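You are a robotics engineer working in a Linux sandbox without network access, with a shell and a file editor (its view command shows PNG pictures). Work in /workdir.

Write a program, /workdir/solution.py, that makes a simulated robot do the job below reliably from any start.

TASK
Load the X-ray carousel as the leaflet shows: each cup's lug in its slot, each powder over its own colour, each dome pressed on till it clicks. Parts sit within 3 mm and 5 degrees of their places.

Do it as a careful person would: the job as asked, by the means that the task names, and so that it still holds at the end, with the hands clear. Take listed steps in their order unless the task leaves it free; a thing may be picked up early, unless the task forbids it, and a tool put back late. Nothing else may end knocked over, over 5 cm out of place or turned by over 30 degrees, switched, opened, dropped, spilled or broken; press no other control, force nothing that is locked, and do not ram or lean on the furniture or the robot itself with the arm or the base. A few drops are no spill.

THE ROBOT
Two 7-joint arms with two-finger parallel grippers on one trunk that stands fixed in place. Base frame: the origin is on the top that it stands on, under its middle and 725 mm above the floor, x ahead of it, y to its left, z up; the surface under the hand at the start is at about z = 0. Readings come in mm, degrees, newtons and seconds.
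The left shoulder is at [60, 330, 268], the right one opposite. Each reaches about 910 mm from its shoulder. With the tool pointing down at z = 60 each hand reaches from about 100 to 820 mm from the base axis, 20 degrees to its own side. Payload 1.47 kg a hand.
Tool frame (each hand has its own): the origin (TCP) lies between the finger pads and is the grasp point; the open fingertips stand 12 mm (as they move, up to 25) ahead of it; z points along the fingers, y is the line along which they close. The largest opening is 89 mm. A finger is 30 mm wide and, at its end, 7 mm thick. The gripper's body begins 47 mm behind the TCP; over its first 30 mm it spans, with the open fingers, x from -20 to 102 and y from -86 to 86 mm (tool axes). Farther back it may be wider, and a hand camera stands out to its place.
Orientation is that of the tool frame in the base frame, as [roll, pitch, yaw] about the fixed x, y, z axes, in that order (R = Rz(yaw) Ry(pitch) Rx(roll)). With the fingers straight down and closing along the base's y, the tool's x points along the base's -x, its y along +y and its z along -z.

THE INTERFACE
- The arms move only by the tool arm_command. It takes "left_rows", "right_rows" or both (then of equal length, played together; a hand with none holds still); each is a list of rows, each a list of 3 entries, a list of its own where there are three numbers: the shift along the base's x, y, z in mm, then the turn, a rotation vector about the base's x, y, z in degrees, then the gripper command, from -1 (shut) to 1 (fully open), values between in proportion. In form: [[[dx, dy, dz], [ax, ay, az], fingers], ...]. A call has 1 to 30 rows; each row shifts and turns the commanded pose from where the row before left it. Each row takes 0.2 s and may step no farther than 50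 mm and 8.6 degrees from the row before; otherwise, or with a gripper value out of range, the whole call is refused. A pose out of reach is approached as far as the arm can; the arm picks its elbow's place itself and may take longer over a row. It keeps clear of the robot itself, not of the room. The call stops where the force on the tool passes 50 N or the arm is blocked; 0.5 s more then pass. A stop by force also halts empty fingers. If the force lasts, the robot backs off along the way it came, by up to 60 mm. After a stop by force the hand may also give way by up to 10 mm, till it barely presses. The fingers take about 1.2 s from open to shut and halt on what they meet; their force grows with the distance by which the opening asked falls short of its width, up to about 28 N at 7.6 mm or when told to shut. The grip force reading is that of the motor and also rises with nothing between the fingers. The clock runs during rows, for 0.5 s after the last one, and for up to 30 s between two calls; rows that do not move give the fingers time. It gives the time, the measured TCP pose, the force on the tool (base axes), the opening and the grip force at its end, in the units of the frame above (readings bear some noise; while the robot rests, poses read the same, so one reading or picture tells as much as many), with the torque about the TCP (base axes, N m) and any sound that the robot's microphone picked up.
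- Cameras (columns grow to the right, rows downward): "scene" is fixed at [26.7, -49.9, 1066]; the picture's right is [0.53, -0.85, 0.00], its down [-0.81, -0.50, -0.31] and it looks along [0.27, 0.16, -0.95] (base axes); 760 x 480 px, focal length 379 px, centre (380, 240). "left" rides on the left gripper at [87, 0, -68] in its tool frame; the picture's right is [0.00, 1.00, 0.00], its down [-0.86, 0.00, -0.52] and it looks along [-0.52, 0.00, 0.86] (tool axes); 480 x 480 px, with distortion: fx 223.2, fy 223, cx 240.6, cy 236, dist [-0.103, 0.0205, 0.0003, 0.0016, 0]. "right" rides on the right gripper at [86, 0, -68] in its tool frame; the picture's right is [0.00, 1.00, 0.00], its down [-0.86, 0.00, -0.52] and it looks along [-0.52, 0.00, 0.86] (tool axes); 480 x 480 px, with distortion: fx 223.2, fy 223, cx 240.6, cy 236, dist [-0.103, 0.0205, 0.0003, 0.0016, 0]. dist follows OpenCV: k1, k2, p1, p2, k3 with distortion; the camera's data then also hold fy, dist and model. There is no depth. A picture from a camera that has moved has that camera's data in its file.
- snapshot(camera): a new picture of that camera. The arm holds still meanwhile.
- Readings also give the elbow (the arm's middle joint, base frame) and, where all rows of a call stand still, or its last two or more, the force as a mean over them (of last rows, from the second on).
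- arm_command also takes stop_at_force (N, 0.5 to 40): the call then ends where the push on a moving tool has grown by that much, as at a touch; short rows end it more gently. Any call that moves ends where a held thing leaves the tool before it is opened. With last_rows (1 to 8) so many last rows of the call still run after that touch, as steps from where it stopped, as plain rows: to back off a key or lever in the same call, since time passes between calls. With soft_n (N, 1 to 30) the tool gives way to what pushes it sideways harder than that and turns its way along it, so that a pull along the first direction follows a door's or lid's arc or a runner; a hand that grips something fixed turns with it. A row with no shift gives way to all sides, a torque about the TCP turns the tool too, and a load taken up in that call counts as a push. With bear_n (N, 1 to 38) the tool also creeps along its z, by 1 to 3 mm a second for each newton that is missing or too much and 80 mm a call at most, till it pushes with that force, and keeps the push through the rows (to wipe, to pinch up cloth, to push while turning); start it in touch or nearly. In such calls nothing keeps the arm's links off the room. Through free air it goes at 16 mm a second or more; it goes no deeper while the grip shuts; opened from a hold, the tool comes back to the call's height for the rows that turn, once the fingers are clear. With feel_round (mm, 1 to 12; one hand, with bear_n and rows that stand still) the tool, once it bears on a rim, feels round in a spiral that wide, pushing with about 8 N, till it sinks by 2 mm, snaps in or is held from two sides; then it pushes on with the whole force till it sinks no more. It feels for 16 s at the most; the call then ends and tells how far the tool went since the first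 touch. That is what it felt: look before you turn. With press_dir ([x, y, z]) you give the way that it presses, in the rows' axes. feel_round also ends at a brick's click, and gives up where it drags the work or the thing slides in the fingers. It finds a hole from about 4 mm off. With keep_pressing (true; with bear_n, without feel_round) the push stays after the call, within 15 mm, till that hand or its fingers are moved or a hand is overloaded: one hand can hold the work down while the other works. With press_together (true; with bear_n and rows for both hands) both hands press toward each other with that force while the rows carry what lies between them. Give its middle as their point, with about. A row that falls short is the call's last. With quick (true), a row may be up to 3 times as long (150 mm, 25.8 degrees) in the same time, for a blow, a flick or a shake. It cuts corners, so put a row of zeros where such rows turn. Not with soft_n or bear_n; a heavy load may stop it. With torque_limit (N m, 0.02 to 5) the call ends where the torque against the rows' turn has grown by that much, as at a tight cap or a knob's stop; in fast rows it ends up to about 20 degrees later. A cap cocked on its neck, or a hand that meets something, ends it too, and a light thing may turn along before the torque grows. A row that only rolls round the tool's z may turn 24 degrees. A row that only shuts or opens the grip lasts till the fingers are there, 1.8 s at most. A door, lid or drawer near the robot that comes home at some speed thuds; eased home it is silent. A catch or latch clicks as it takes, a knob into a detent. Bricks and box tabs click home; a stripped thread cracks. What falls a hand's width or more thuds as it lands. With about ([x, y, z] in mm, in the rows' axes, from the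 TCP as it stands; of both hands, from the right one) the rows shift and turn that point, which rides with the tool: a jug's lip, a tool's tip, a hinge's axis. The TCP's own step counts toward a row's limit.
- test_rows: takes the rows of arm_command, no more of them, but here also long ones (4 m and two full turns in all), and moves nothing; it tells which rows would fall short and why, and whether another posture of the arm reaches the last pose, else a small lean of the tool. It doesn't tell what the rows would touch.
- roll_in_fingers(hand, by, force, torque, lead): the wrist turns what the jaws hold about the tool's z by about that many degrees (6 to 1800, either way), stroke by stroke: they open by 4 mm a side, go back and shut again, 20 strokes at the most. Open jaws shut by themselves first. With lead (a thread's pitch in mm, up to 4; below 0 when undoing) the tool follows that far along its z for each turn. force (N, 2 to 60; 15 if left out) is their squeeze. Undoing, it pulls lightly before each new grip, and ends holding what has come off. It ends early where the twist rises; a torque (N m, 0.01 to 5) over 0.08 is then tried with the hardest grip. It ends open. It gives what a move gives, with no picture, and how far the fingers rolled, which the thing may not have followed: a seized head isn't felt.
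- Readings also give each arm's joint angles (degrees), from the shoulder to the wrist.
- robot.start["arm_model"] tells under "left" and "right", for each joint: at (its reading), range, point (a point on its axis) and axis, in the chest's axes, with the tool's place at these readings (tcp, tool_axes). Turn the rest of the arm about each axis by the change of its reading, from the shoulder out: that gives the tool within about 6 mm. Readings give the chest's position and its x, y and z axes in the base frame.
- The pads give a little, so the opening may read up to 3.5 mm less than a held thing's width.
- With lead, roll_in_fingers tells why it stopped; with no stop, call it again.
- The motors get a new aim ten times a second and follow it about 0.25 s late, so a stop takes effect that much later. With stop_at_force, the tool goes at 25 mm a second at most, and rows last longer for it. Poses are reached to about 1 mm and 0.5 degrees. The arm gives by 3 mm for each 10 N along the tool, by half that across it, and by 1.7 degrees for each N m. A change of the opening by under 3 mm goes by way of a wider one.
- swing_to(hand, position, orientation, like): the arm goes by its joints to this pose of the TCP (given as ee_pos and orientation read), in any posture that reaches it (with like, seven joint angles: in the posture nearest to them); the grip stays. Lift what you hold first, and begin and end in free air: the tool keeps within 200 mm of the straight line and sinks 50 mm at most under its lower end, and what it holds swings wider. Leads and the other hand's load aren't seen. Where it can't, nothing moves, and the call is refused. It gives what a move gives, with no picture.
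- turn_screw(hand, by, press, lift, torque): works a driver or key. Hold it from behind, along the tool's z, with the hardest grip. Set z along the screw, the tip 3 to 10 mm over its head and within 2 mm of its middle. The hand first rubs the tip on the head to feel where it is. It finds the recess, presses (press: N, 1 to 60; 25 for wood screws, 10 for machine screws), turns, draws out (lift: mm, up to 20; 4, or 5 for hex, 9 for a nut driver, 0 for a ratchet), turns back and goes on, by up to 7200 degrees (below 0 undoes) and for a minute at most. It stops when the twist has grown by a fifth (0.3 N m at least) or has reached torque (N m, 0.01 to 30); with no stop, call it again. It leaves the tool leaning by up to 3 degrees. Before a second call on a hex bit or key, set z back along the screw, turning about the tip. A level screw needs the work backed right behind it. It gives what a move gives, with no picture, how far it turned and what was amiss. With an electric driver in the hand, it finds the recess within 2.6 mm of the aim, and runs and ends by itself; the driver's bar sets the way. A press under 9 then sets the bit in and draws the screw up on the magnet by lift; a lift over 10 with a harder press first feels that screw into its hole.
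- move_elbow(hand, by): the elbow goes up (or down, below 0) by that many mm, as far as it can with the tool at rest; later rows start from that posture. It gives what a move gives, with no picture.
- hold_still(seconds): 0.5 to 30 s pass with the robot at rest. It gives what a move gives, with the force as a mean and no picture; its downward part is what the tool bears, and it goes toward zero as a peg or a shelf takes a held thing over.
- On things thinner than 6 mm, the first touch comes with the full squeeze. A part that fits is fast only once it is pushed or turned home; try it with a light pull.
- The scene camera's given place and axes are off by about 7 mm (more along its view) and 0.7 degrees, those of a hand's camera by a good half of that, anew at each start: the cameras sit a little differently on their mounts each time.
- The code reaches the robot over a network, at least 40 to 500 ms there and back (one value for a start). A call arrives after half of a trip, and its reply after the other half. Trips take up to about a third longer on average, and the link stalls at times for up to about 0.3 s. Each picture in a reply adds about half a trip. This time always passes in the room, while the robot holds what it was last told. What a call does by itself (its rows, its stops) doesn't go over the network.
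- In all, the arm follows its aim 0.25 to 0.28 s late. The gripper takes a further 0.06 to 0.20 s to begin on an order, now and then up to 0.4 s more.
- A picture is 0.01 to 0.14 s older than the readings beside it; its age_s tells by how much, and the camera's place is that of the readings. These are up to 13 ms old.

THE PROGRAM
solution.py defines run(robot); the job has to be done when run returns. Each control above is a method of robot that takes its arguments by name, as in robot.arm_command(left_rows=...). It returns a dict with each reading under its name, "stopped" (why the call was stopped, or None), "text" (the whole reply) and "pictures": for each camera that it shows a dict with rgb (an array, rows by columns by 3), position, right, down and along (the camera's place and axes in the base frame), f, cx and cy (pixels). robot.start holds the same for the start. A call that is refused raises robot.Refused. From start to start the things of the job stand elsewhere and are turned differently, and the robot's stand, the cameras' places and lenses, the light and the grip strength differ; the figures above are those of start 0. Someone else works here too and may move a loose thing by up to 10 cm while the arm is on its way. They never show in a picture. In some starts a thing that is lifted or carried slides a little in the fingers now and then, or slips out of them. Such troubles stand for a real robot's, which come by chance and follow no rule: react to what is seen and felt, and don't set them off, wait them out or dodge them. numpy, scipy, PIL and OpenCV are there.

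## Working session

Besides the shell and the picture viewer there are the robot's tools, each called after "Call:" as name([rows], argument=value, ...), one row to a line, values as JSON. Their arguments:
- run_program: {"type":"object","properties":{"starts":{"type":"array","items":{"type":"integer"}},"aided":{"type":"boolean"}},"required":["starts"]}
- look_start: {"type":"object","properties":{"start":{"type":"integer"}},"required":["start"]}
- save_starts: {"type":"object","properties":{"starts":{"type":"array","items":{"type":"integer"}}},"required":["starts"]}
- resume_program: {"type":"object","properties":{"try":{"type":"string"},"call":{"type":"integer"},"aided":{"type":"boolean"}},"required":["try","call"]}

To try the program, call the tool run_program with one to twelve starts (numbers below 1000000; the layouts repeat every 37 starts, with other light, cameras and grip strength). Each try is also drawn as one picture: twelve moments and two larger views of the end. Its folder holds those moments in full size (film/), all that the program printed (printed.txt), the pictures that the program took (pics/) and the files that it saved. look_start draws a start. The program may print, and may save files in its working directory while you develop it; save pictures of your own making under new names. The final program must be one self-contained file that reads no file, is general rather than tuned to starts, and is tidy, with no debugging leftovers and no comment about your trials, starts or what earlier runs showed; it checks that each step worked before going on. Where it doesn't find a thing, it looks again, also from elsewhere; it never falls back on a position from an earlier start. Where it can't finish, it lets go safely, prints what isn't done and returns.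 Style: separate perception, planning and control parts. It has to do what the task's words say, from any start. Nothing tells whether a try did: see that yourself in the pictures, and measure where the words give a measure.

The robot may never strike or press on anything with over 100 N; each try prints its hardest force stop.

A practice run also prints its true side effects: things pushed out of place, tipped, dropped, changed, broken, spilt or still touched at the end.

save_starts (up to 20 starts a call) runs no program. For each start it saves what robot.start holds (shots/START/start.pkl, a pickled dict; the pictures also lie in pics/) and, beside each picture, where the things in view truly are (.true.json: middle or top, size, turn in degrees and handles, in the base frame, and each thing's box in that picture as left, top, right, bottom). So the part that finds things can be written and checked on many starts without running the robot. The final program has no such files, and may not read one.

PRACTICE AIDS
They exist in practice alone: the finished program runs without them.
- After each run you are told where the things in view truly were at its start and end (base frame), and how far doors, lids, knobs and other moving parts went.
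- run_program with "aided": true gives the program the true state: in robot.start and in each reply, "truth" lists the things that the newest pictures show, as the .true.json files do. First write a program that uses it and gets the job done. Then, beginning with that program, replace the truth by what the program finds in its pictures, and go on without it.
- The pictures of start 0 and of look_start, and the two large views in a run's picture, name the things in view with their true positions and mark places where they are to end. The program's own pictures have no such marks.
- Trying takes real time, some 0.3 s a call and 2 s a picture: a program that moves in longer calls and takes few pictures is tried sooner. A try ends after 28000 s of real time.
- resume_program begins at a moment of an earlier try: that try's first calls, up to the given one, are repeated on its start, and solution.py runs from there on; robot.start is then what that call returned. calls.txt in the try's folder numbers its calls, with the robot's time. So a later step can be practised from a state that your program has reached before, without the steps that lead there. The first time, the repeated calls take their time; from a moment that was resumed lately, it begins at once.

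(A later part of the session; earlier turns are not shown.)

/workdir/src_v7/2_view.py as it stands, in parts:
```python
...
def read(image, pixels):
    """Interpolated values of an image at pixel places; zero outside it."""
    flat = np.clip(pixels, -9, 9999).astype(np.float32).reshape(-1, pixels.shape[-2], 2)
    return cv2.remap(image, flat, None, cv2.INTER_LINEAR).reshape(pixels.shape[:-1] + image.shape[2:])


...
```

Call:
run_program(starts=[371,372,373,374,376,378,380,386,387,388,390,391])

```text
start 371: the program ran to its end; ended at 531 s after 272 calls; force stops 0; side effects: none; picture: runs/037_start371/film.png
truly, at the start (base frame, mm): sample carousel middle [242.0, 100.0, 19.0], turned 59.0 degrees; sample cup middle [67.0, 223.0, 11.0], turned 35.0 degrees; blue powder sample middle [264.0, -120.0, 7.0], turned 128.0 degrees; sample cup middle [357.0, 344.0, 11.0], turned -125.0 degrees; red powder sample middle [327.0, -189.0, 7.0], turned 123.0 degrees; sample cup middle [439.0, 244.0, 11.0], turned 14.0 degrees; green powder sample middle [95.0, -167.0, 7.0], turned -109.0 degrees; sample cup middle [454.0, 595.0, 11.0], turned 142.0 degrees; yellow powder sample middle [418.0, -49.0, 7.0], turned 162.0 degrees; sample dome middle [485.0, 451.0, 12.0], turned 157.0 degrees; sample dome middle [291.0, 505.0, 12.0], turned -78.0 degrees; sample dome middle [247.0, -253.0, 12.0], turned -113.0 degrees; sample dome middle [549.0, -281.0, 12.0], turned 152.0 degrees; leaflet middle [597.0, 86.0, 133.0], turned -94.0 degrees; box of nitrile gloves middle [700.0, 580.0, 33.0], turned -86.0 degrees
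truly, at the end (base frame, mm): sample carousel middle [243.0, 100.0, 19.0], turned 59.0 degrees; sample cup middle [188.0, 87.0, 23.0], turned -166.0 degrees; blue powder sample middle [191.0, 88.0, 36.0], turned 132.0 degrees; sample cup middle [256.0, 45.0, 23.0], turned -76.0 degrees; red powder sample middle [231.0, 152.0, 36.0], turned 137.0 degrees; sample cup middle [297.0, 113.0, 23.0], turned 14.0 degrees; green powder sample middle [294.0, 112.0, 36.0], turned -105.0 degrees; sample cup middle [230.0, 156.0, 23.0], turned 103.0 degrees; yellow powder sample middle [255.0, 49.0, 36.0], turned 165.0 degrees; sample dome middle [294.0, 112.0, 40.0], turned 161.0 degrees; sample dome middle [230.0, 152.0, 40.0], turned -84.0 degrees; sample dome middle [191.0, 88.0, 40.0], turned -130.0 degrees; sample dome middle [255.0, 49.0, 40.0], turned 156.0 degrees
The carousel is loaded.

start 372: the program ran to its end; ended at 469 s after 296 calls; force stops 0; side effects: none; picture: runs/037_start372/film.png
truly, at the start (base frame, mm): sample carousel middle [304.0, -71.0, 19.0], turned -79.0 degrees; sample cup middle [105.0, -171.0, 11.0], turned 88.0 degrees; blue powder sample middle [361.0, -306.0, 7.0], turned -167.0 degrees; sample cup middle [183.0, 415.0, 11.0], turned -167.0 degrees; red powder sample middle [242.0, -409.0, 7.0], turned -93.0 degrees; sample cup middle [189.0, 297.0, 11.0], turned 166.0 degrees; green powder sample middle [256.0, -338.0, 7.0], turned -25.0 degrees; sample cup middle [230.0, 85.0, 11.0], turned 64.0 degrees; yellow powder sample middle [78.0, -37.0, 7.0], turned -7.0 degrees; sample dome middle [338.0, 217.0, 12.0], turned -88.0 degrees; sample dome middle [519.0, 263.0, 12.0], turned 27.0 degrees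; sample dome middle [340.0, -388.0, 12.0], turned -163.0 degrees; sample dome middle [245.0, -230.0, 12.0], turned -125.0 degrees; leaflet middle [583.0, -92.0, 133.0], turned -85.0 degrees
truly, at the end (base frame, mm): sample carousel middle [304.0, -72.0, 19.0], turned -79.0 degrees; sample cup middle [351.0, -104.0, 23.0], turned -33.0 degrees; blue powder sample middle [332.0, -28.0, 36.0], turned -150.0 degrees; sample cup middle [272.0, -119.0, 23.0], turned -124.0 degrees; red powder sample middle [348.0, -102.0, 36.0], turned -86.0 degrees; sample cup middle [257.0, -40.0, 23.0], turned 146.0 degrees; green powder sample middle [275.0, -116.0, 36.0], turned -19.0 degrees; sample cup middle [335.0, -24.0, 23.0], turned 56.0 degrees; yellow powder sample middle [260.0, -41.0, 36.0], turned 9.0 degrees; sample dome middle [333.0, -27.0, 40.0], turned -81.0 degrees; sample dome middle [260.0, -42.0, 40.0], turned 13.0 degrees; sample dome middle [274.0, -116.0, 40.0], turned -146.0 degrees; sample dome middle [348.0, -102.0, 40.0], turned -128.0 degrees; box of nitrile gloves middle [650.0, 430.0, 33.0], turned -86.0 degrees
The carousel is loaded.

start 373: the program ran to its end; ended at 496 s after 290 calls; force stops 0; side effects: none; picture: runs/037_start373/film.png
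truly, at the start (base frame, mm): sample carousel middle [269.0, -117.0, 19.0], turned -91.0 degrees; sample cup middle [124.0, 19.0, 11.0], turned -93.0 degrees; blue powder sample middle [388.0, -346.0, 7.0], turned 64.0 degrees; sample cup middle [94.0, 111.0, 11.0], turned 107.0 degrees; red powder sample middle [118.0, -400.0, 7.0], turned -21.0 degrees; sample cup middle [225.0, 61.0, 11.0], turned 118.0 degrees; green powder sample middle [299.0, -401.0, 7.0], turned 122.0 degrees; sample cup middle [375.0, 176.0, 11.0], turned 37.0 degrees; yellow powder sample middle [268.0, -546.0, 7.0], turned 17.0 degrees; sample dome middle [455.0, 346.0, 12.0], turned 107.0 degrees; sample dome middle [353.0, 322.0, 12.0], turned 170.0 degrees; sample dome middle [187.0, -293.0, 12.0], turned -101.0 degrees; sample dome middle [467.0, -183.0, 12.0], turned 180.0 degrees; leaflet middle [628.0, -31.0, 133.0], turned -87.0 degrees
truly, at the end (base frame, mm): sample carousel middle [269.0, -117.0, 19.0], turned -91.0 degrees; sample cup middle [229.0, -77.0, 23.0], turned 135.0 degrees; blue powder sample middle [307.0, -80.0, 36.0], turned 79.0 degrees; sample cup middle [228.0, -157.0, 23.0], turned -136.0 degrees; red powder sample middle [305.0, -155.0, 36.0], turned -5.0 degrees; sample cup middle [310.0, -78.0, 23.0], turned 44.0 degrees; green powder sample middle [231.0, -155.0, 36.0], turned 136.0 degrees; sample cup middle [308.0, -158.0, 23.0], turned -46.0 degrees; yellow powder sample middle [232.0, -79.0, 36.0], turned 32.0 degrees; sample dome middle [307.0, -81.0, 40.0], turned 101.0 degrees; sample dome middle [232.0, -79.0, 40.0], turned 165.0 degrees; sample dome middle [230.0, -155.0, 40.0], turned -98.0 degrees; sample dome middle [305.0, -155.0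, 40.0], turned -175.0 degrees
The carousel is loaded.

start 374: the program ran to its end; ended at 581 s after 343 calls; force stops 0; side effects: none; picture: runs/037_start374/film.png
truly, at the start (base frame, mm): sample carousel middle [468.0, -240.0, 19.0], turned -144.0 degrees; sample cup middle [299.0, -160.0, 11.0], turned 6.0 degrees; blue powder sample middle [637.0, -409.0, 7.0], turned 45.0 degrees; sample cup middle [231.0, -203.0, 11.0], turned -54.0 degrees; red powder sample middle [584.0, -431.0, 7.0], turned 46.0 degrees; sample cup middle [116.0, 221.0, 11.0], turned 49.0 degrees; green powder sample middle [360.0, -533.0, 7.0], turned 69.0 degrees; yellow powder sample middle [569.0, -339.0, 7.0], turned -121.0 degrees; sample dome middle [252.0, 20.0, 12.0], turned -17.0 degrees; sample dome middle [235.0, -98.0, 12.0], turned -75.0 degrees; sample dome middle [612.0, -535.0, 12.0], turned 6.0 degrees; sample dome middle [365.0, -428.0, 12.0], turned 179.0 degrees; leaflet middle [594.0, 0.0, 133.0], turned -44.0 degrees
truly, at the end (base frame, mm): sample carousel middle [468.0, -240.0, 19.0], turned -145.0 degrees; sample cup middle [477.0, -184.0, 23.0], turned 81.0 degrees; blue powder sample middle [520.0, -249.0, 36.0], turned 45.0 degrees; sample cup middle [523.0, -250.0, 23.0], turned -9.0 degrees; red powder sample middle [459.0, -293.0, 36.0], turned 36.0 degrees; sample cup middle [458.0, -297.0, 23.0], turned -100.0 degrees; green powder sample middle [415.0, -232.0, 36.0], turned 69.0 degrees; sample cup middle [412.0, -231.0, 23.0], turned 170.0 degrees; yellow powder sample middle [476.0, -188.0, 36.0], turned -131.0 degrees; sample dome middle [476.0, -188.0, 40.0], turned -16.0 degrees; sample dome middle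 [415.0, -232.0, 40.0], turned -75.0 degrees; sample dome middle [519.0, -249.0, 40.0], turned 9.0 degrees; sample dome middle [459.0, -293.0, 40.0], turned -172.0 degrees; box of nitrile gloves middle [297.0, 410.0, 33.0], turned -41.0 degrees; leaflet middle [594.0, 0.0, 133.0], turned -44.0 degrees
Setback: the right hand did not get hold of the cup.
Setback: a cup is not where it was seen.
Setback: stopped in row 24 (right hand): the held thing left the tool.
Setback: stopped in row 11 (right hand): the held thing left the tool.
The carousel is loaded.

start 376: the program ran to its end; ended at 587 s after 328 calls; force stops 0; side effects: none; picture: runs/037_start376/film.png
truly, at the start (base frame, mm): sample carousel middle [338.0, 237.0, 19.0], turned -102.0 degrees; sample cup middle [305.0, 442.0, 11.0], turned -4.0 degrees; blue powder sample middle [161.0, 326.0, 7.0], turned 89.0 degrees; sample cup middle [503.0, 475.0, 11.0], turned -58.0 degrees; red powder sample middle [97.0, -16.0, 7.0], turned -162.0 degrees; sample cup middle [394.0, 396.0, 11.0], turned -24.0 degrees; green powder sample middle [147.0, 169.0, 7.0], turned 65.0 degrees; sample cup middle [280.0, 545.0, 11.0], turned -103.0 degrees; yellow powder sample middle [336.0, 38.0, 7.0], turned 36.0 degrees; sample dome middle [209.0, 417.0, 12.0], turned -58.0 degrees; sample dome middle [338.0, 685.0, 12.0], turned -3.0 degrees; sample dome middle [442.0, -80.0, 12.0], turned -128.0 degrees; sample dome middle [267.0, -145.0, 12.0], turned 179.0 degrees; leaflet middle [591.0, 190.0, 133.0], turned -97.0 degrees
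truly, at the end (base frame, mm): sample carousel middle [338.0, 237.0, 19.0], turned -102.0 degrees; sample cup middle [385.0, 267.0, 23.0], turned 32.0 degrees; blue powder sample middle [382.0, 265.0, 36.0], turned 91.0 degrees; sample cup middle [289.0, 206.0, 23.0], turned -147.0 degrees; red powder sample middle [367.0, 192.0, 36.0], turned -170.0 degrees; sample cup middle [369.0, 189.0, 23.0], turned -57.0 degrees; green powder sample middle [292.0, 208.0, 36.0], turned 67.0 degrees; sample cup middle [307.0, 285.0, 23.0], turned 123.0 degrees; yellow powder sample middle [309.0, 282.0, 36.0], turned 53.0 degrees; sample dome middle [309.0, 282.0, 40.0], turned -55.0 degrees; sample dome middle [382.0, 265.0, 40.0], turned -12.0 degrees; sample dome middle [367.0, 192.0, 40.0], turned -126.0 degrees; sample dome middle [292.0, 209.0, 40.0], turned -179.0 degrees
Setback: stopped in row 5 (left hand): the held thing left the tool.
Setback: a yellow powder is not where it was seen.
Setback: stopped in row 1 (left hand): the held thing left the tool.
The carousel is loaded.

start 378: the program ran to its end; ended at 518 s after 278 calls; force stops 0; side effects: none; picture: runs/037_start378/film.png
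truly, at the start (base frame, mm): sample carousel middle [384.0, -230.0, 19.0], turned 178.0 degrees; sample cup middle [137.0, -130.0, 11.0], turned 44.0 degrees; blue powder sample middle [338.0, -61.0, 7.0], turned 1.0 degrees; sample cup middle [353.0, 176.0, 11.0], turned -65.0 degrees; red powder sample middle [156.0, -476.0, 7.0], turned 83.0 degrees; sample cup middle [357.0, 309.0, 11.0], turned 160.0 degrees; green powder sample middle [199.0, -243.0, 7.0], turned 100.0 degrees; sample cup middle [102.0, 58.0, 11.0], turned -84.0 degrees; yellow powder sample middle [461.0, -368.0, 7.0], turned 8.0 degrees; sample dome middle [408.0, -56.0, 12.0], turned -151.0 degrees; sample dome middle [140.0, 169.0, 12.0], turned 92.0 degrees; sample dome middle [324.0, -404.0, 12.0], turned -144.0 degrees; sample dome middle [438.0, -507.0, 12.0], turned -69.0 degrees; leaflet middle [600.0, -115.0, 133.0], turned -88.0 degrees
truly, at the end (base frame, mm): sample carousel middle [384.0, -230.0, 19.0], turned 178.0 degrees; sample cup middle [423.0, -271.0, 23.0], turned -47.0 degrees; blue powder sample middle [420.0, -269.0, 36.0], turned 4.0 degrees; sample cup middle [426.0, -191.0, 23.0], turned 43.0 degrees; red powder sample middle [346.0, -266.0, 36.0], turned 95.0 degrees; sample cup middle [346.0, -189.0, 23.0], turned 134.0 degrees; green powder sample middle [348.0, -191.0, 36.0], turned 100.0 degrees; sample cup middle [343.0, -269.0, 23.0], turned -138.0 degrees; yellow powder sample middle [423.0, -194.0, 36.0], turned 22.0 degrees; sample dome middle [423.0, -194.0, 40.0], turned -148.0 degrees; sample dome middle [348.0, -192.0, 40.0], turned 115.0 degrees; sample dome middle [346.0, -266.0, 40.0], turned -142.0 degrees; sample dome middle [420.0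, -268.0, 40.0], turned -86.0 degrees
Setback: the right hand did not get hold of the green powder.
The carousel is loaded.

start 380: the program ran to its end; ended at 446 s after 269 calls; force stops 0; side effects: none; picture: runs/037_start380/film.png
truly, at the start (base frame, mm): sample carousel middle [276.0, 217.0, 19.0], turned -112.0 degrees; sample cup middle [135.0, 422.0, 11.0], turned -83.0 degrees; blue powder sample middle [284.0, -55.0, 7.0], turned 35.0 degrees; sample cup middle [246.0, 411.0, 11.0], turned 110.0 degrees; red powder sample middle [353.0, 10.0, 7.0], turned -94.0 degrees; sample cup middle [421.0, 662.0, 11.0], turned 93.0 degrees; green powder sample middle [101.0, 118.0, 7.0], turned 35.0 degrees; sample cup middle [404.0, 391.0, 11.0], turned 179.0 degrees; yellow powder sample middle [480.0, -103.0, 7.0], turned 93.0 degrees; sample dome middle [235.0, 722.0, 12.0], turned 63.0 degrees; sample dome middle [239.0, 516.0, 12.0], turned 90.0 degrees; sample dome middle [317.0, -189.0, 12.0], turned 5.0 degrees; sample dome middle [205.0, -125.0, 12.0], turned 67.0 degrees; leaflet middle [623.0, 229.0, 133.0], turned -73.0 degrees
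truly, at the end (base frame, mm): sample carousel middle [276.0, 216.0, 19.0], turned -112.0 degrees; sample cup middle [298.0, 164.0, 23.0], turned -67.0 degrees; blue powder sample middle [325.0, 237.0, 36.0], turned 28.0 degrees; sample cup middle [328.0, 239.0, 23.0], turned 23.0 degrees; red powder sample middle [297.0, 167.0, 36.0], turned -101.0 degrees; sample cup middle [254.0, 268.0, 23.0], turned 114.0 degrees; green powder sample middle [228.0, 195.0, 36.0], turned 39.0 degrees; sample cup middle [225.0, 194.0, 23.0], turned -157.0 degrees; yellow powder sample middle [255.0, 265.0, 36.0], turned 96.0 degrees; sample dome middle [228.0, 195.0, 40.0], turned 36.0 degrees; sample dome middle [325.0, 237.0, 40.0], turned 93.0 degrees; sample dome middle [297.0, 167.0, 40.0], turned -2.0 degrees; sample dome middle [255.0, 265.0, 40.0], turned 38.0 degrees
Setback: a cup is not where it was seen.
The carousel is loaded.

start 386: the program ran to its end; ended at 490 s after 320 calls; force stops 0; side effects: none; picture: runs/037_start386/film.png
truly, at the start (base frame, mm): sample carousel middle [293.0, 131.0, 19.0], turned -135.0 degrees; sample cup middle [378.0, 263.0, 11.0], turned 130.0 degrees; blue powder sample middle [320.0, -15.0, 7.0], turned 50.0 degrees; sample cup middle [371.0, 403.0, 11.0], turned -27.0 degrees; red powder sample middle [136.0, 46.0, 7.0], turned -42.0 degrees; sample cup middle [162.0, 289.0, 11.0], turned -125.0 degrees; green powder sample middle [44.0, 162.0, 7.0], turned -150.0 degrees; sample cup middle [414.0, 200.0, 11.0], turned -40.0 degrees; yellow powder sample middle [3.0, -171.0, 7.0], turned -36.0 degrees; sample dome middle [616.0, 438.0, 12.0], turned 128.0 degrees; sample dome middle [553.0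, 351.0, 12.0], turned 171.0 degrees; sample dome middle [215.0, -29.0, 12.0], turned -124.0 degrees; sample dome middle [74.0, -56.0, 12.0], turned -164.0 degrees; leaflet middle [549.0, 7.0, 133.0], turned -133.0 degrees
truly, at the end (base frame, mm): sample carousel middle [293.0, 131.0, 19.0], turned -135.0 degrees; sample cup middle [294.0, 188.0, 23.0], turned 90.0 degrees; blue powder sample middle [346.0, 131.0, 36.0], turned 60.0 degrees; sample cup middle [293.0, 75.0, 23.0], turned -90.0 degrees; red powder sample middle [293.0, 79.0, 36.0], turned -43.0 degrees; sample cup middle [236.0, 132.0, 23.0], turned -179.0 degrees; green powder sample middle [240.0, 132.0, 36.0], turned -150.0 degrees; sample cup middle [350.0, 131.0, 23.0], turned 0.0 degrees; yellow powder sample middle [294.0, 183.0, 36.0], turned -46.0 degrees; sample dome middle [240.0, 132.0, 40.0], turned 128.0 degrees; sample dome middle [346.0, 131.0, 40.0], turned 172.0 degrees; sample dome middle [293.0, 78.0, 40.0], turned -124.0 degrees; sample dome middle [294.0, 184.0, 40.0], turned -154.0 degrees; leaflet middle [549.0, 7.0, 133.0], turned -133.0 degrees
Setback: a cup is not where it was seen.
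Setback: stopped in row 6 (left hand): the held thing left the tool.
Setback: stopped in row 13 (left hand): the held thing left the tool.
The carousel is loaded.

start 387: the program ran to its end; ended at 533 s after 318 calls; force stops 0; side effects: none; picture: runs/037_start387/film.png
truly, at the start (base frame, mm): sample carousel middle [196.0, 66.0, 19.0], turned 149.0 degrees; sample cup middle [141.0, -132.0, 11.0], turned -106.0 degrees; blue powder sample middle [277.0, -248.0, 7.0], turned 175.0 degrees; sample cup middle [198.0, 342.0, 11.0], turned -1.0 degrees; red powder sample middle [178.0, -402.0, 7.0], turned -104.0 degrees; sample cup middle [322.0, 373.0, 11.0], turned -83.0 degrees; green powder sample middle [425.0, -160.0, 7.0], turned -88.0 degrees; sample cup middle [258.0, 260.0, 11.0], turned -180.0 degrees; yellow powder sample middle [323.0, -135.0, 7.0], turned 147.0 degrees; sample dome middle [325.0, 448.0, 12.0], turned -139.0 degrees; sample dome middle [373.0, 278.0, 12.0], turned -142.0 degrees; sample dome middle [-5.0, -213.0, 12.0], turned -158.0 degrees; sample dome middle [382.0, -298.0, 12.0], turned 142.0 degrees; leaflet middle [566.0, 92.0, 133.0], turned -97.0 degrees; box of nitrile gloves middle [650.0, 530.0, 33.0], turned -86.0 degrees
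truly, at the end (base frame, mm): sample carousel middle [196.0, 66.0, 19.0], turned 149.0 degrees; sample cup middle [141.0, 52.0, 23.0], turned -163.0 degrees; blue powder sample middle [209.0, 16.0, 36.0], turned -170.0 degrees; sample cup middle [251.0, 81.0, 23.0], turned 14.0 degrees; red powder sample middle [144.0, 54.0, 36.0], turned -69.0 degrees; sample cup middle [210.0, 12.0, 23.0], turned -75.0 degrees; green powder sample middle [183.0, 118.0, 36.0], turned -64.0 degrees; sample cup middle [182.0, 121.0, 23.0], turned 104.0 degrees; yellow powder sample middle [247.0, 80.0, 36.0], turned 141.0 degrees; sample dome middle [182.0, 118.0, 40.0], turned -145.0 degrees; sample dome middle [247.0, 80.0, 40.0], turned -138.0 degrees; sample dome middle [144.0, 53.0, 40.0], turned 16.0 degrees; sample dome middle [209.0, 15.0, 40.0], turned -165.0 degrees
Setback: stopped in row 1 (left hand): the held thing left the tool.
The carousel is loaded.

start 388: the program ran to its end; ended at 525 s after 316 calls; force stops 0; side effects: none; picture: runs/037_start388/film.png
truly, at the start (base frame, mm): sample carousel middle [382.0, 176.0, 19.0], turned 45.0 degrees; sample cup middle [414.0, 513.0, 11.0], turned 180.0 degrees; blue powder sample middle [339.0, 12.0, 7.0], turned 161.0 degrees; sample cup middle [814.0, 334.0, 11.0], turned -134.0 degrees; red powder sample middle [113.0, -51.0, 7.0], turned -67.0 degrees; sample cup middle [572.0, 265.0, 11.0], turned 142.0 degrees; green powder sample middle [288.0, -144.0, 7.0], turned 97.0 degrees; sample cup middle [470.0, 428.0, 11.0], turned 38.0 degrees; yellow powder sample middle [99.0, 106.0, 7.0], turned -18.0 degrees; sample dome middle [645.0, 365.0, 12.0], turned 106.0 degrees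; sample dome middle [794.0, 499.0, 12.0], turned 63.0 degrees; sample dome middle [19.0, 167.0, 12.0], turned -47.0 degrees; sample dome middle [289.0, 69.0, 12.0], turned -69.0 degrees; leaflet middle [599.0, -4.0, 133.0], turned -129.0 degrees
truly, at the end (base frame, mm): sample carousel middle [382.0, 176.0, 19.0], turned 45.0 degrees; sample cup middle [326.0, 175.0, 23.0], turned -178.0 degrees; blue powder sample middle [329.0, 175.0, 36.0], turned 160.0 degrees; sample cup middle [382.0, 119.0, 23.0], turned -89.0 degrees; red powder sample middle [382.0, 228.0, 36.0], turned -66.0 degrees; sample cup middle [382.0, 232.0, 23.0], turned 92.0 degrees; green powder sample middle [435.0, 176.0, 36.0], turned 107.0 degrees; sample cup middle [439.0, 176.0, 23.0], turned 1.0 degrees; yellow powder sample middle [382.0, 122.0, 36.0], turned -17.0 degrees; sample dome middle [435.0, 176.0, 40.0], turned 105.0 degrees; sample dome middle [382.0, 228.0, 40.0], turned 94.0 degrees; sample dome middle [330.0, 175.0, 40.0], turned -67.0 degrees; sample dome middle [382.0, 123.0, 40.0], turned -67.0 degrees; leaflet middle [599.0, -4.0, 133.0], turned -129.0 degrees
Setback: a cup is not where it was seen.
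Setback: a yellow powder is not where it was seen.
The carousel is loaded.

start 390: the program ran to its end; ended at 571 s after 356 calls; force stops 0; side effects: none; picture: runs/037_start390/film.png
truly, at the start (base frame, mm): sample carousel middle [178.0, 55.0, 19.0], turned -87.0 degrees; sample cup middle [249.0, 283.0, 11.0], turned -155.0 degrees; blue powder sample middle [228.0, -267.0, 7.0], turned 11.0 degrees; sample cup middle [430.0, 455.0, 11.0], turned 6.0 degrees; red powder sample middle [291.0, -104.0, 7.0], turned -102.0 degrees; sample cup middle [253.0, 378.0, 11.0], turned -161.0 degrees; green powder sample middle [145.0, -235.0, 7.0], turned 87.0 degrees; sample cup middle [510.0, 349.0, 11.0], turned 100.0 degrees; yellow powder sample middle [195.0, -152.0, 7.0], turned 145.0 degrees; sample dome middle [333.0, 445.0, 12.0], turned 105.0 degrees; sample dome middle [303.0, 192.0, 12.0], turned 65.0 degrees; sample dome middle [268.0, -346.0, 12.0], turned 61.0 degrees; sample dome middle [334.0, -243.0, 12.0], turned 158.0 degrees; leaflet middle [579.0, 48.0, 133.0], turned -86.0 degrees; box of nitrile gloves middle [650.0, 530.0, 33.0], turned -86.0 degrees
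truly, at the end (base frame, mm): sample carousel middle [178.0, 55.0, 19.0], turned -87.0 degrees; sample cup middle [136.0, 93.0, 23.0], turned 138.0 degrees; blue powder sample middle [214.0, 94.0, 36.0], turned 28.0 degrees; sample cup middle [221.0, 17.0, 23.0], turned -42.0 degrees; red powder sample middle [218.0, 19.0, 36.0], turned -95.0 degrees; sample cup middle [140.0, 12.0, 23.0], turned -132.0 degrees; green powder sample middle [143.0, 15.0, 36.0], turned 94.0 degrees; sample cup middle [216.0, 97.0, 23.0], turned 48.0 degrees; yellow powder sample middle [139.0, 90.0, 36.0], turned 153.0 degrees; sample dome middle [214.0, 94.0, 40.0], turned 122.0 degrees; sample dome middle [143.0, 15.0, 40.0], turned 78.0 degrees; sample dome middle [139.0, 90.0, 40.0], turned 26.0 degrees; sample dome middle [218.0, 19.0, 40.0], turned 136.0 degrees
Setback: stopped in row 10 (left hand): the held thing left the tool.
Setback: stopped in row 5 (left hand): the held thing left the tool.
Setback: the dome no longer sits well in the fingers.
The carousel is loaded.

start 391: the program ran to its end; ended at 494 s after 279 calls; force stops 0; side effects: none; picture: runs/037_start391/film.png
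truly, at the start (base frame, mm): sample carousel middle [226.0, 35.0, 19.0], turned -89.0 degrees; sample cup middle [179.0, -135.0, 11.0], turned 155.0 degrees; blue powder sample middle [63.0, -99.0, 7.0], turned 179.0 degrees; sample cup middle [357.0, 476.0, 11.0], turned 174.0 degrees; red powder sample middle [374.0, 56.0, 7.0], turned -27.0 degrees; sample cup middle [278.0, 289.0, 11.0], turned -122.0 degrees; green powder sample middle [229.0, -358.0, 7.0], turned 111.0 degrees; sample cup middle [71.0, 142.0, 11.0], turned 179.0 degrees; yellow powder sample middle [280.0, -174.0, 7.0], turned -143.0 degrees; sample dome middle [205.0, 475.0, 12.0], turned -46.0 degrees; sample dome middle [258.0, 201.0, 12.0], turned -125.0 degrees; sample dome middle [225.0, -275.0, 12.0], turned 178.0 degrees; sample dome middle [301.0, -303.0, 12.0], turned 19.0 degrees; leaflet middle [528.0, 39.0, 133.0], turned -84.0 degrees; box of nitrile gloves middle [600.0, 480.0, 33.0], turned -86.0 degrees
truly, at the end (base frame, mm): sample carousel middle [226.0, 35.0, 19.0], turned -89.0 degrees; sample cup middle [185.0, 75.0, 23.0], turned 135.0 degrees; blue powder sample middle [263.0, 73.0, 36.0], turned -175.0 degrees; sample cup middle [265.0, 75.0, 23.0], turned 46.0 degrees; red powder sample middle [263.0, -3.0, 36.0], turned -32.0 degrees; sample cup middle [266.0, -5.0, 23.0], turned -44.0 degrees; green powder sample middle [188.0, -3.0, 36.0], turned 127.0 degrees; sample cup middle [186.0, -6.0, 23.0], turned -134.0 degrees; yellow powder sample middle [188.0, 72.0, 36.0], turned -137.0 degrees; sample dome middle [188.0, 72.0, 40.0], turned -60.0 degrees; sample dome middle [262.0, 73.0, 40.0], turned -119.0 degrees; sample dome middle [263.0, -2.0,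 40.0], turned -157.0 degrees; sample dome middle [188.0, -3.0, 40.0], turned 24.0 degrees; box of nitrile gloves middle [600.0, 480.0, 33.0], turned -86.0 degrees
Setback: stopped in row 8 (left hand): the force on the tool changed by as much as was asked.
Setback: stopped in row 5 (left hand): the held thing left the tool.
The carousel is loaded.
```

```bash
cd /workdir; cat > dev/chk.py <<'EOF'
import numpy as np, sys
def check(name, car, cups, pw, domes):
    x,y,yaw=car; worst=0; wa=0
    st={c:yaw+45+90*i for i,c in enumerate('rbyg')}
    P=lambda a,r: np.array([x+r*np.cos(np.radians(a)), y+r*np.sin(np.radians(a))])
    for c,a in st.items():
        k=min(cups,key=lambda u:np.hypot(*(P(a,57)-u[:2]))); wa=max(wa,abs((k[2]-a+180)%360-180))
        worst=max(worst,np.hypot(*(P(a,57)-k[:2])),np.hypot(*(P(a,53)-pw['brgy'.index(c)])),min(np.hypot(*(P(a,53)-d)) for d in domes))
    print(name, f'worst {worst:.1f} mm, lug {wa:.0f} deg')
def go(text):
    for l in text.strip().split('\n'):
        v=np.array(l.split(),float); check(int(v[0]),v[1:4],v[4:16].reshape(4,3),v[16:24].reshape(4,2),v[24:32].reshape(4,2))
go(sys.stdin.read())
EOF
python3 dev/chk.py <<'EOF'
371 243 100 59 188 87 -166 256 45 -76 297 113 14 230 156 103 191 88 231 152 294 112 255 49 294 112 230 152 191 88 255 49
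372 304 -72 -79 351 -104 -33 272 -119 -124 257 -40 146 335 -24 56 332 -28 348 -102 275 -116 260 -41 333 -27 260 -42 274 -116 348 -102
373 269 -117 -91 229 -77 135 228 -157 -136 310 -78 44 308 -158 -46 307 -80 305 -155 231 -155 232 -79 307 -81 232 -79 230 -155 305 -155
374 468 -240 -145 477 -184 81 523 -250 -9 458 -297 -100 412 -231 170 520 -249 459 -293 415 -232 476 -188 476 -188 415 -232 519 -249 459 -293
376 338 237 -102 385 267 32 289 206 -147 369 189 -57 307 285 123 382 265 367 192 292 208 309 282 309 282 382 265 367 192 292 209
378 384 -230 178 423 -271 -47 426 -191 43 346 -189 134 343 -269 -138 420 -269 346 -266 348 -191 423 -194 423 -194 348 -192 346 -266 420 -268
380 276 216 -112 298 164 -67 328 239 23 254 268 114 225 194 -157 325 237 297 167 228 195 255 265 228 195 325 237 297 167 255 265
386 293 131 -135 294 188 90 293 75 -90 236 132 -179 350 131 0 346 131 293 79 240 132 294 183 240 132 346 131 293 78 294 184
387 196 66 149 141 52 -163 251 81 14 210 12 -75 182 121 104 209 16 144 54 183 118 247 80 182 118 247 80 144 53 209 15
388 382 176 45 326 175 -178 382 119 -89 382 232 92 439 176 1 329 175 382 228 435 176 382 122 435 176 382 228 330 175 382 123
390 178 55 -87 136 93 138 221 17 -42 140 12 -132 216 97 48 214 94 218 19 143 15 139 90 214 94 143 15 139 90 218 19
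391 226 35 -89 185 75 135 265 75 46 266 -5 -44 186 -6 -134 263 73 263 -3 188 -3 188 72 188 72 262 73 263 -2 188 -3
EOF
head -5 runs/037_start391/calls.txt; for d in runs/037*; do echo $d $(grep -c -i -E "snap[^s]|click" $d/calls.txt); done; cat runs/037_start391/printed.txt
```

```text
371 worst 1.5 mm, lug 1 deg
372 worst 1.6 mm, lug 1 deg
373 worst 1.5 mm, lug 1 deg
374 worst 1.4 mm, lug 1 deg
376 worst 1.8 mm, lug 1 deg
378 worst 1.1 mm, lug 1 deg
380 worst 1.5 mm, lug 1 deg
386 worst 1.4 mm, lug 1 deg
387 worst 1.4 mm, lug 3 deg
388 worst 1.4 mm, lug 2 deg
390 worst 0.8 mm, lug 0 deg
391 worst 1.6 mm, lug 1 deg
1 7.6 s test_rows
2 12.8 s arm_command
3 14.0 s move_elbow
4 14.7 s test_rows
5 18.1 s arm_command
runs/037_start371 0
runs/037_start372 0
runs/037_start373 0
runs/037_start374 0
runs/037_start376 0
runs/037_start378 0
runs/037_start380 0
runs/037_start386 0
runs/037_start387 0
runs/037_start388 0
runs/037_start390 0
runs/037_start391 0
Setback: stopped in row 8 (left hand): the force on the tool changed by as much as was asked.
Setback: stopped in row 5 (left hand): the held thing left the tool.
The carousel is loaded.
```

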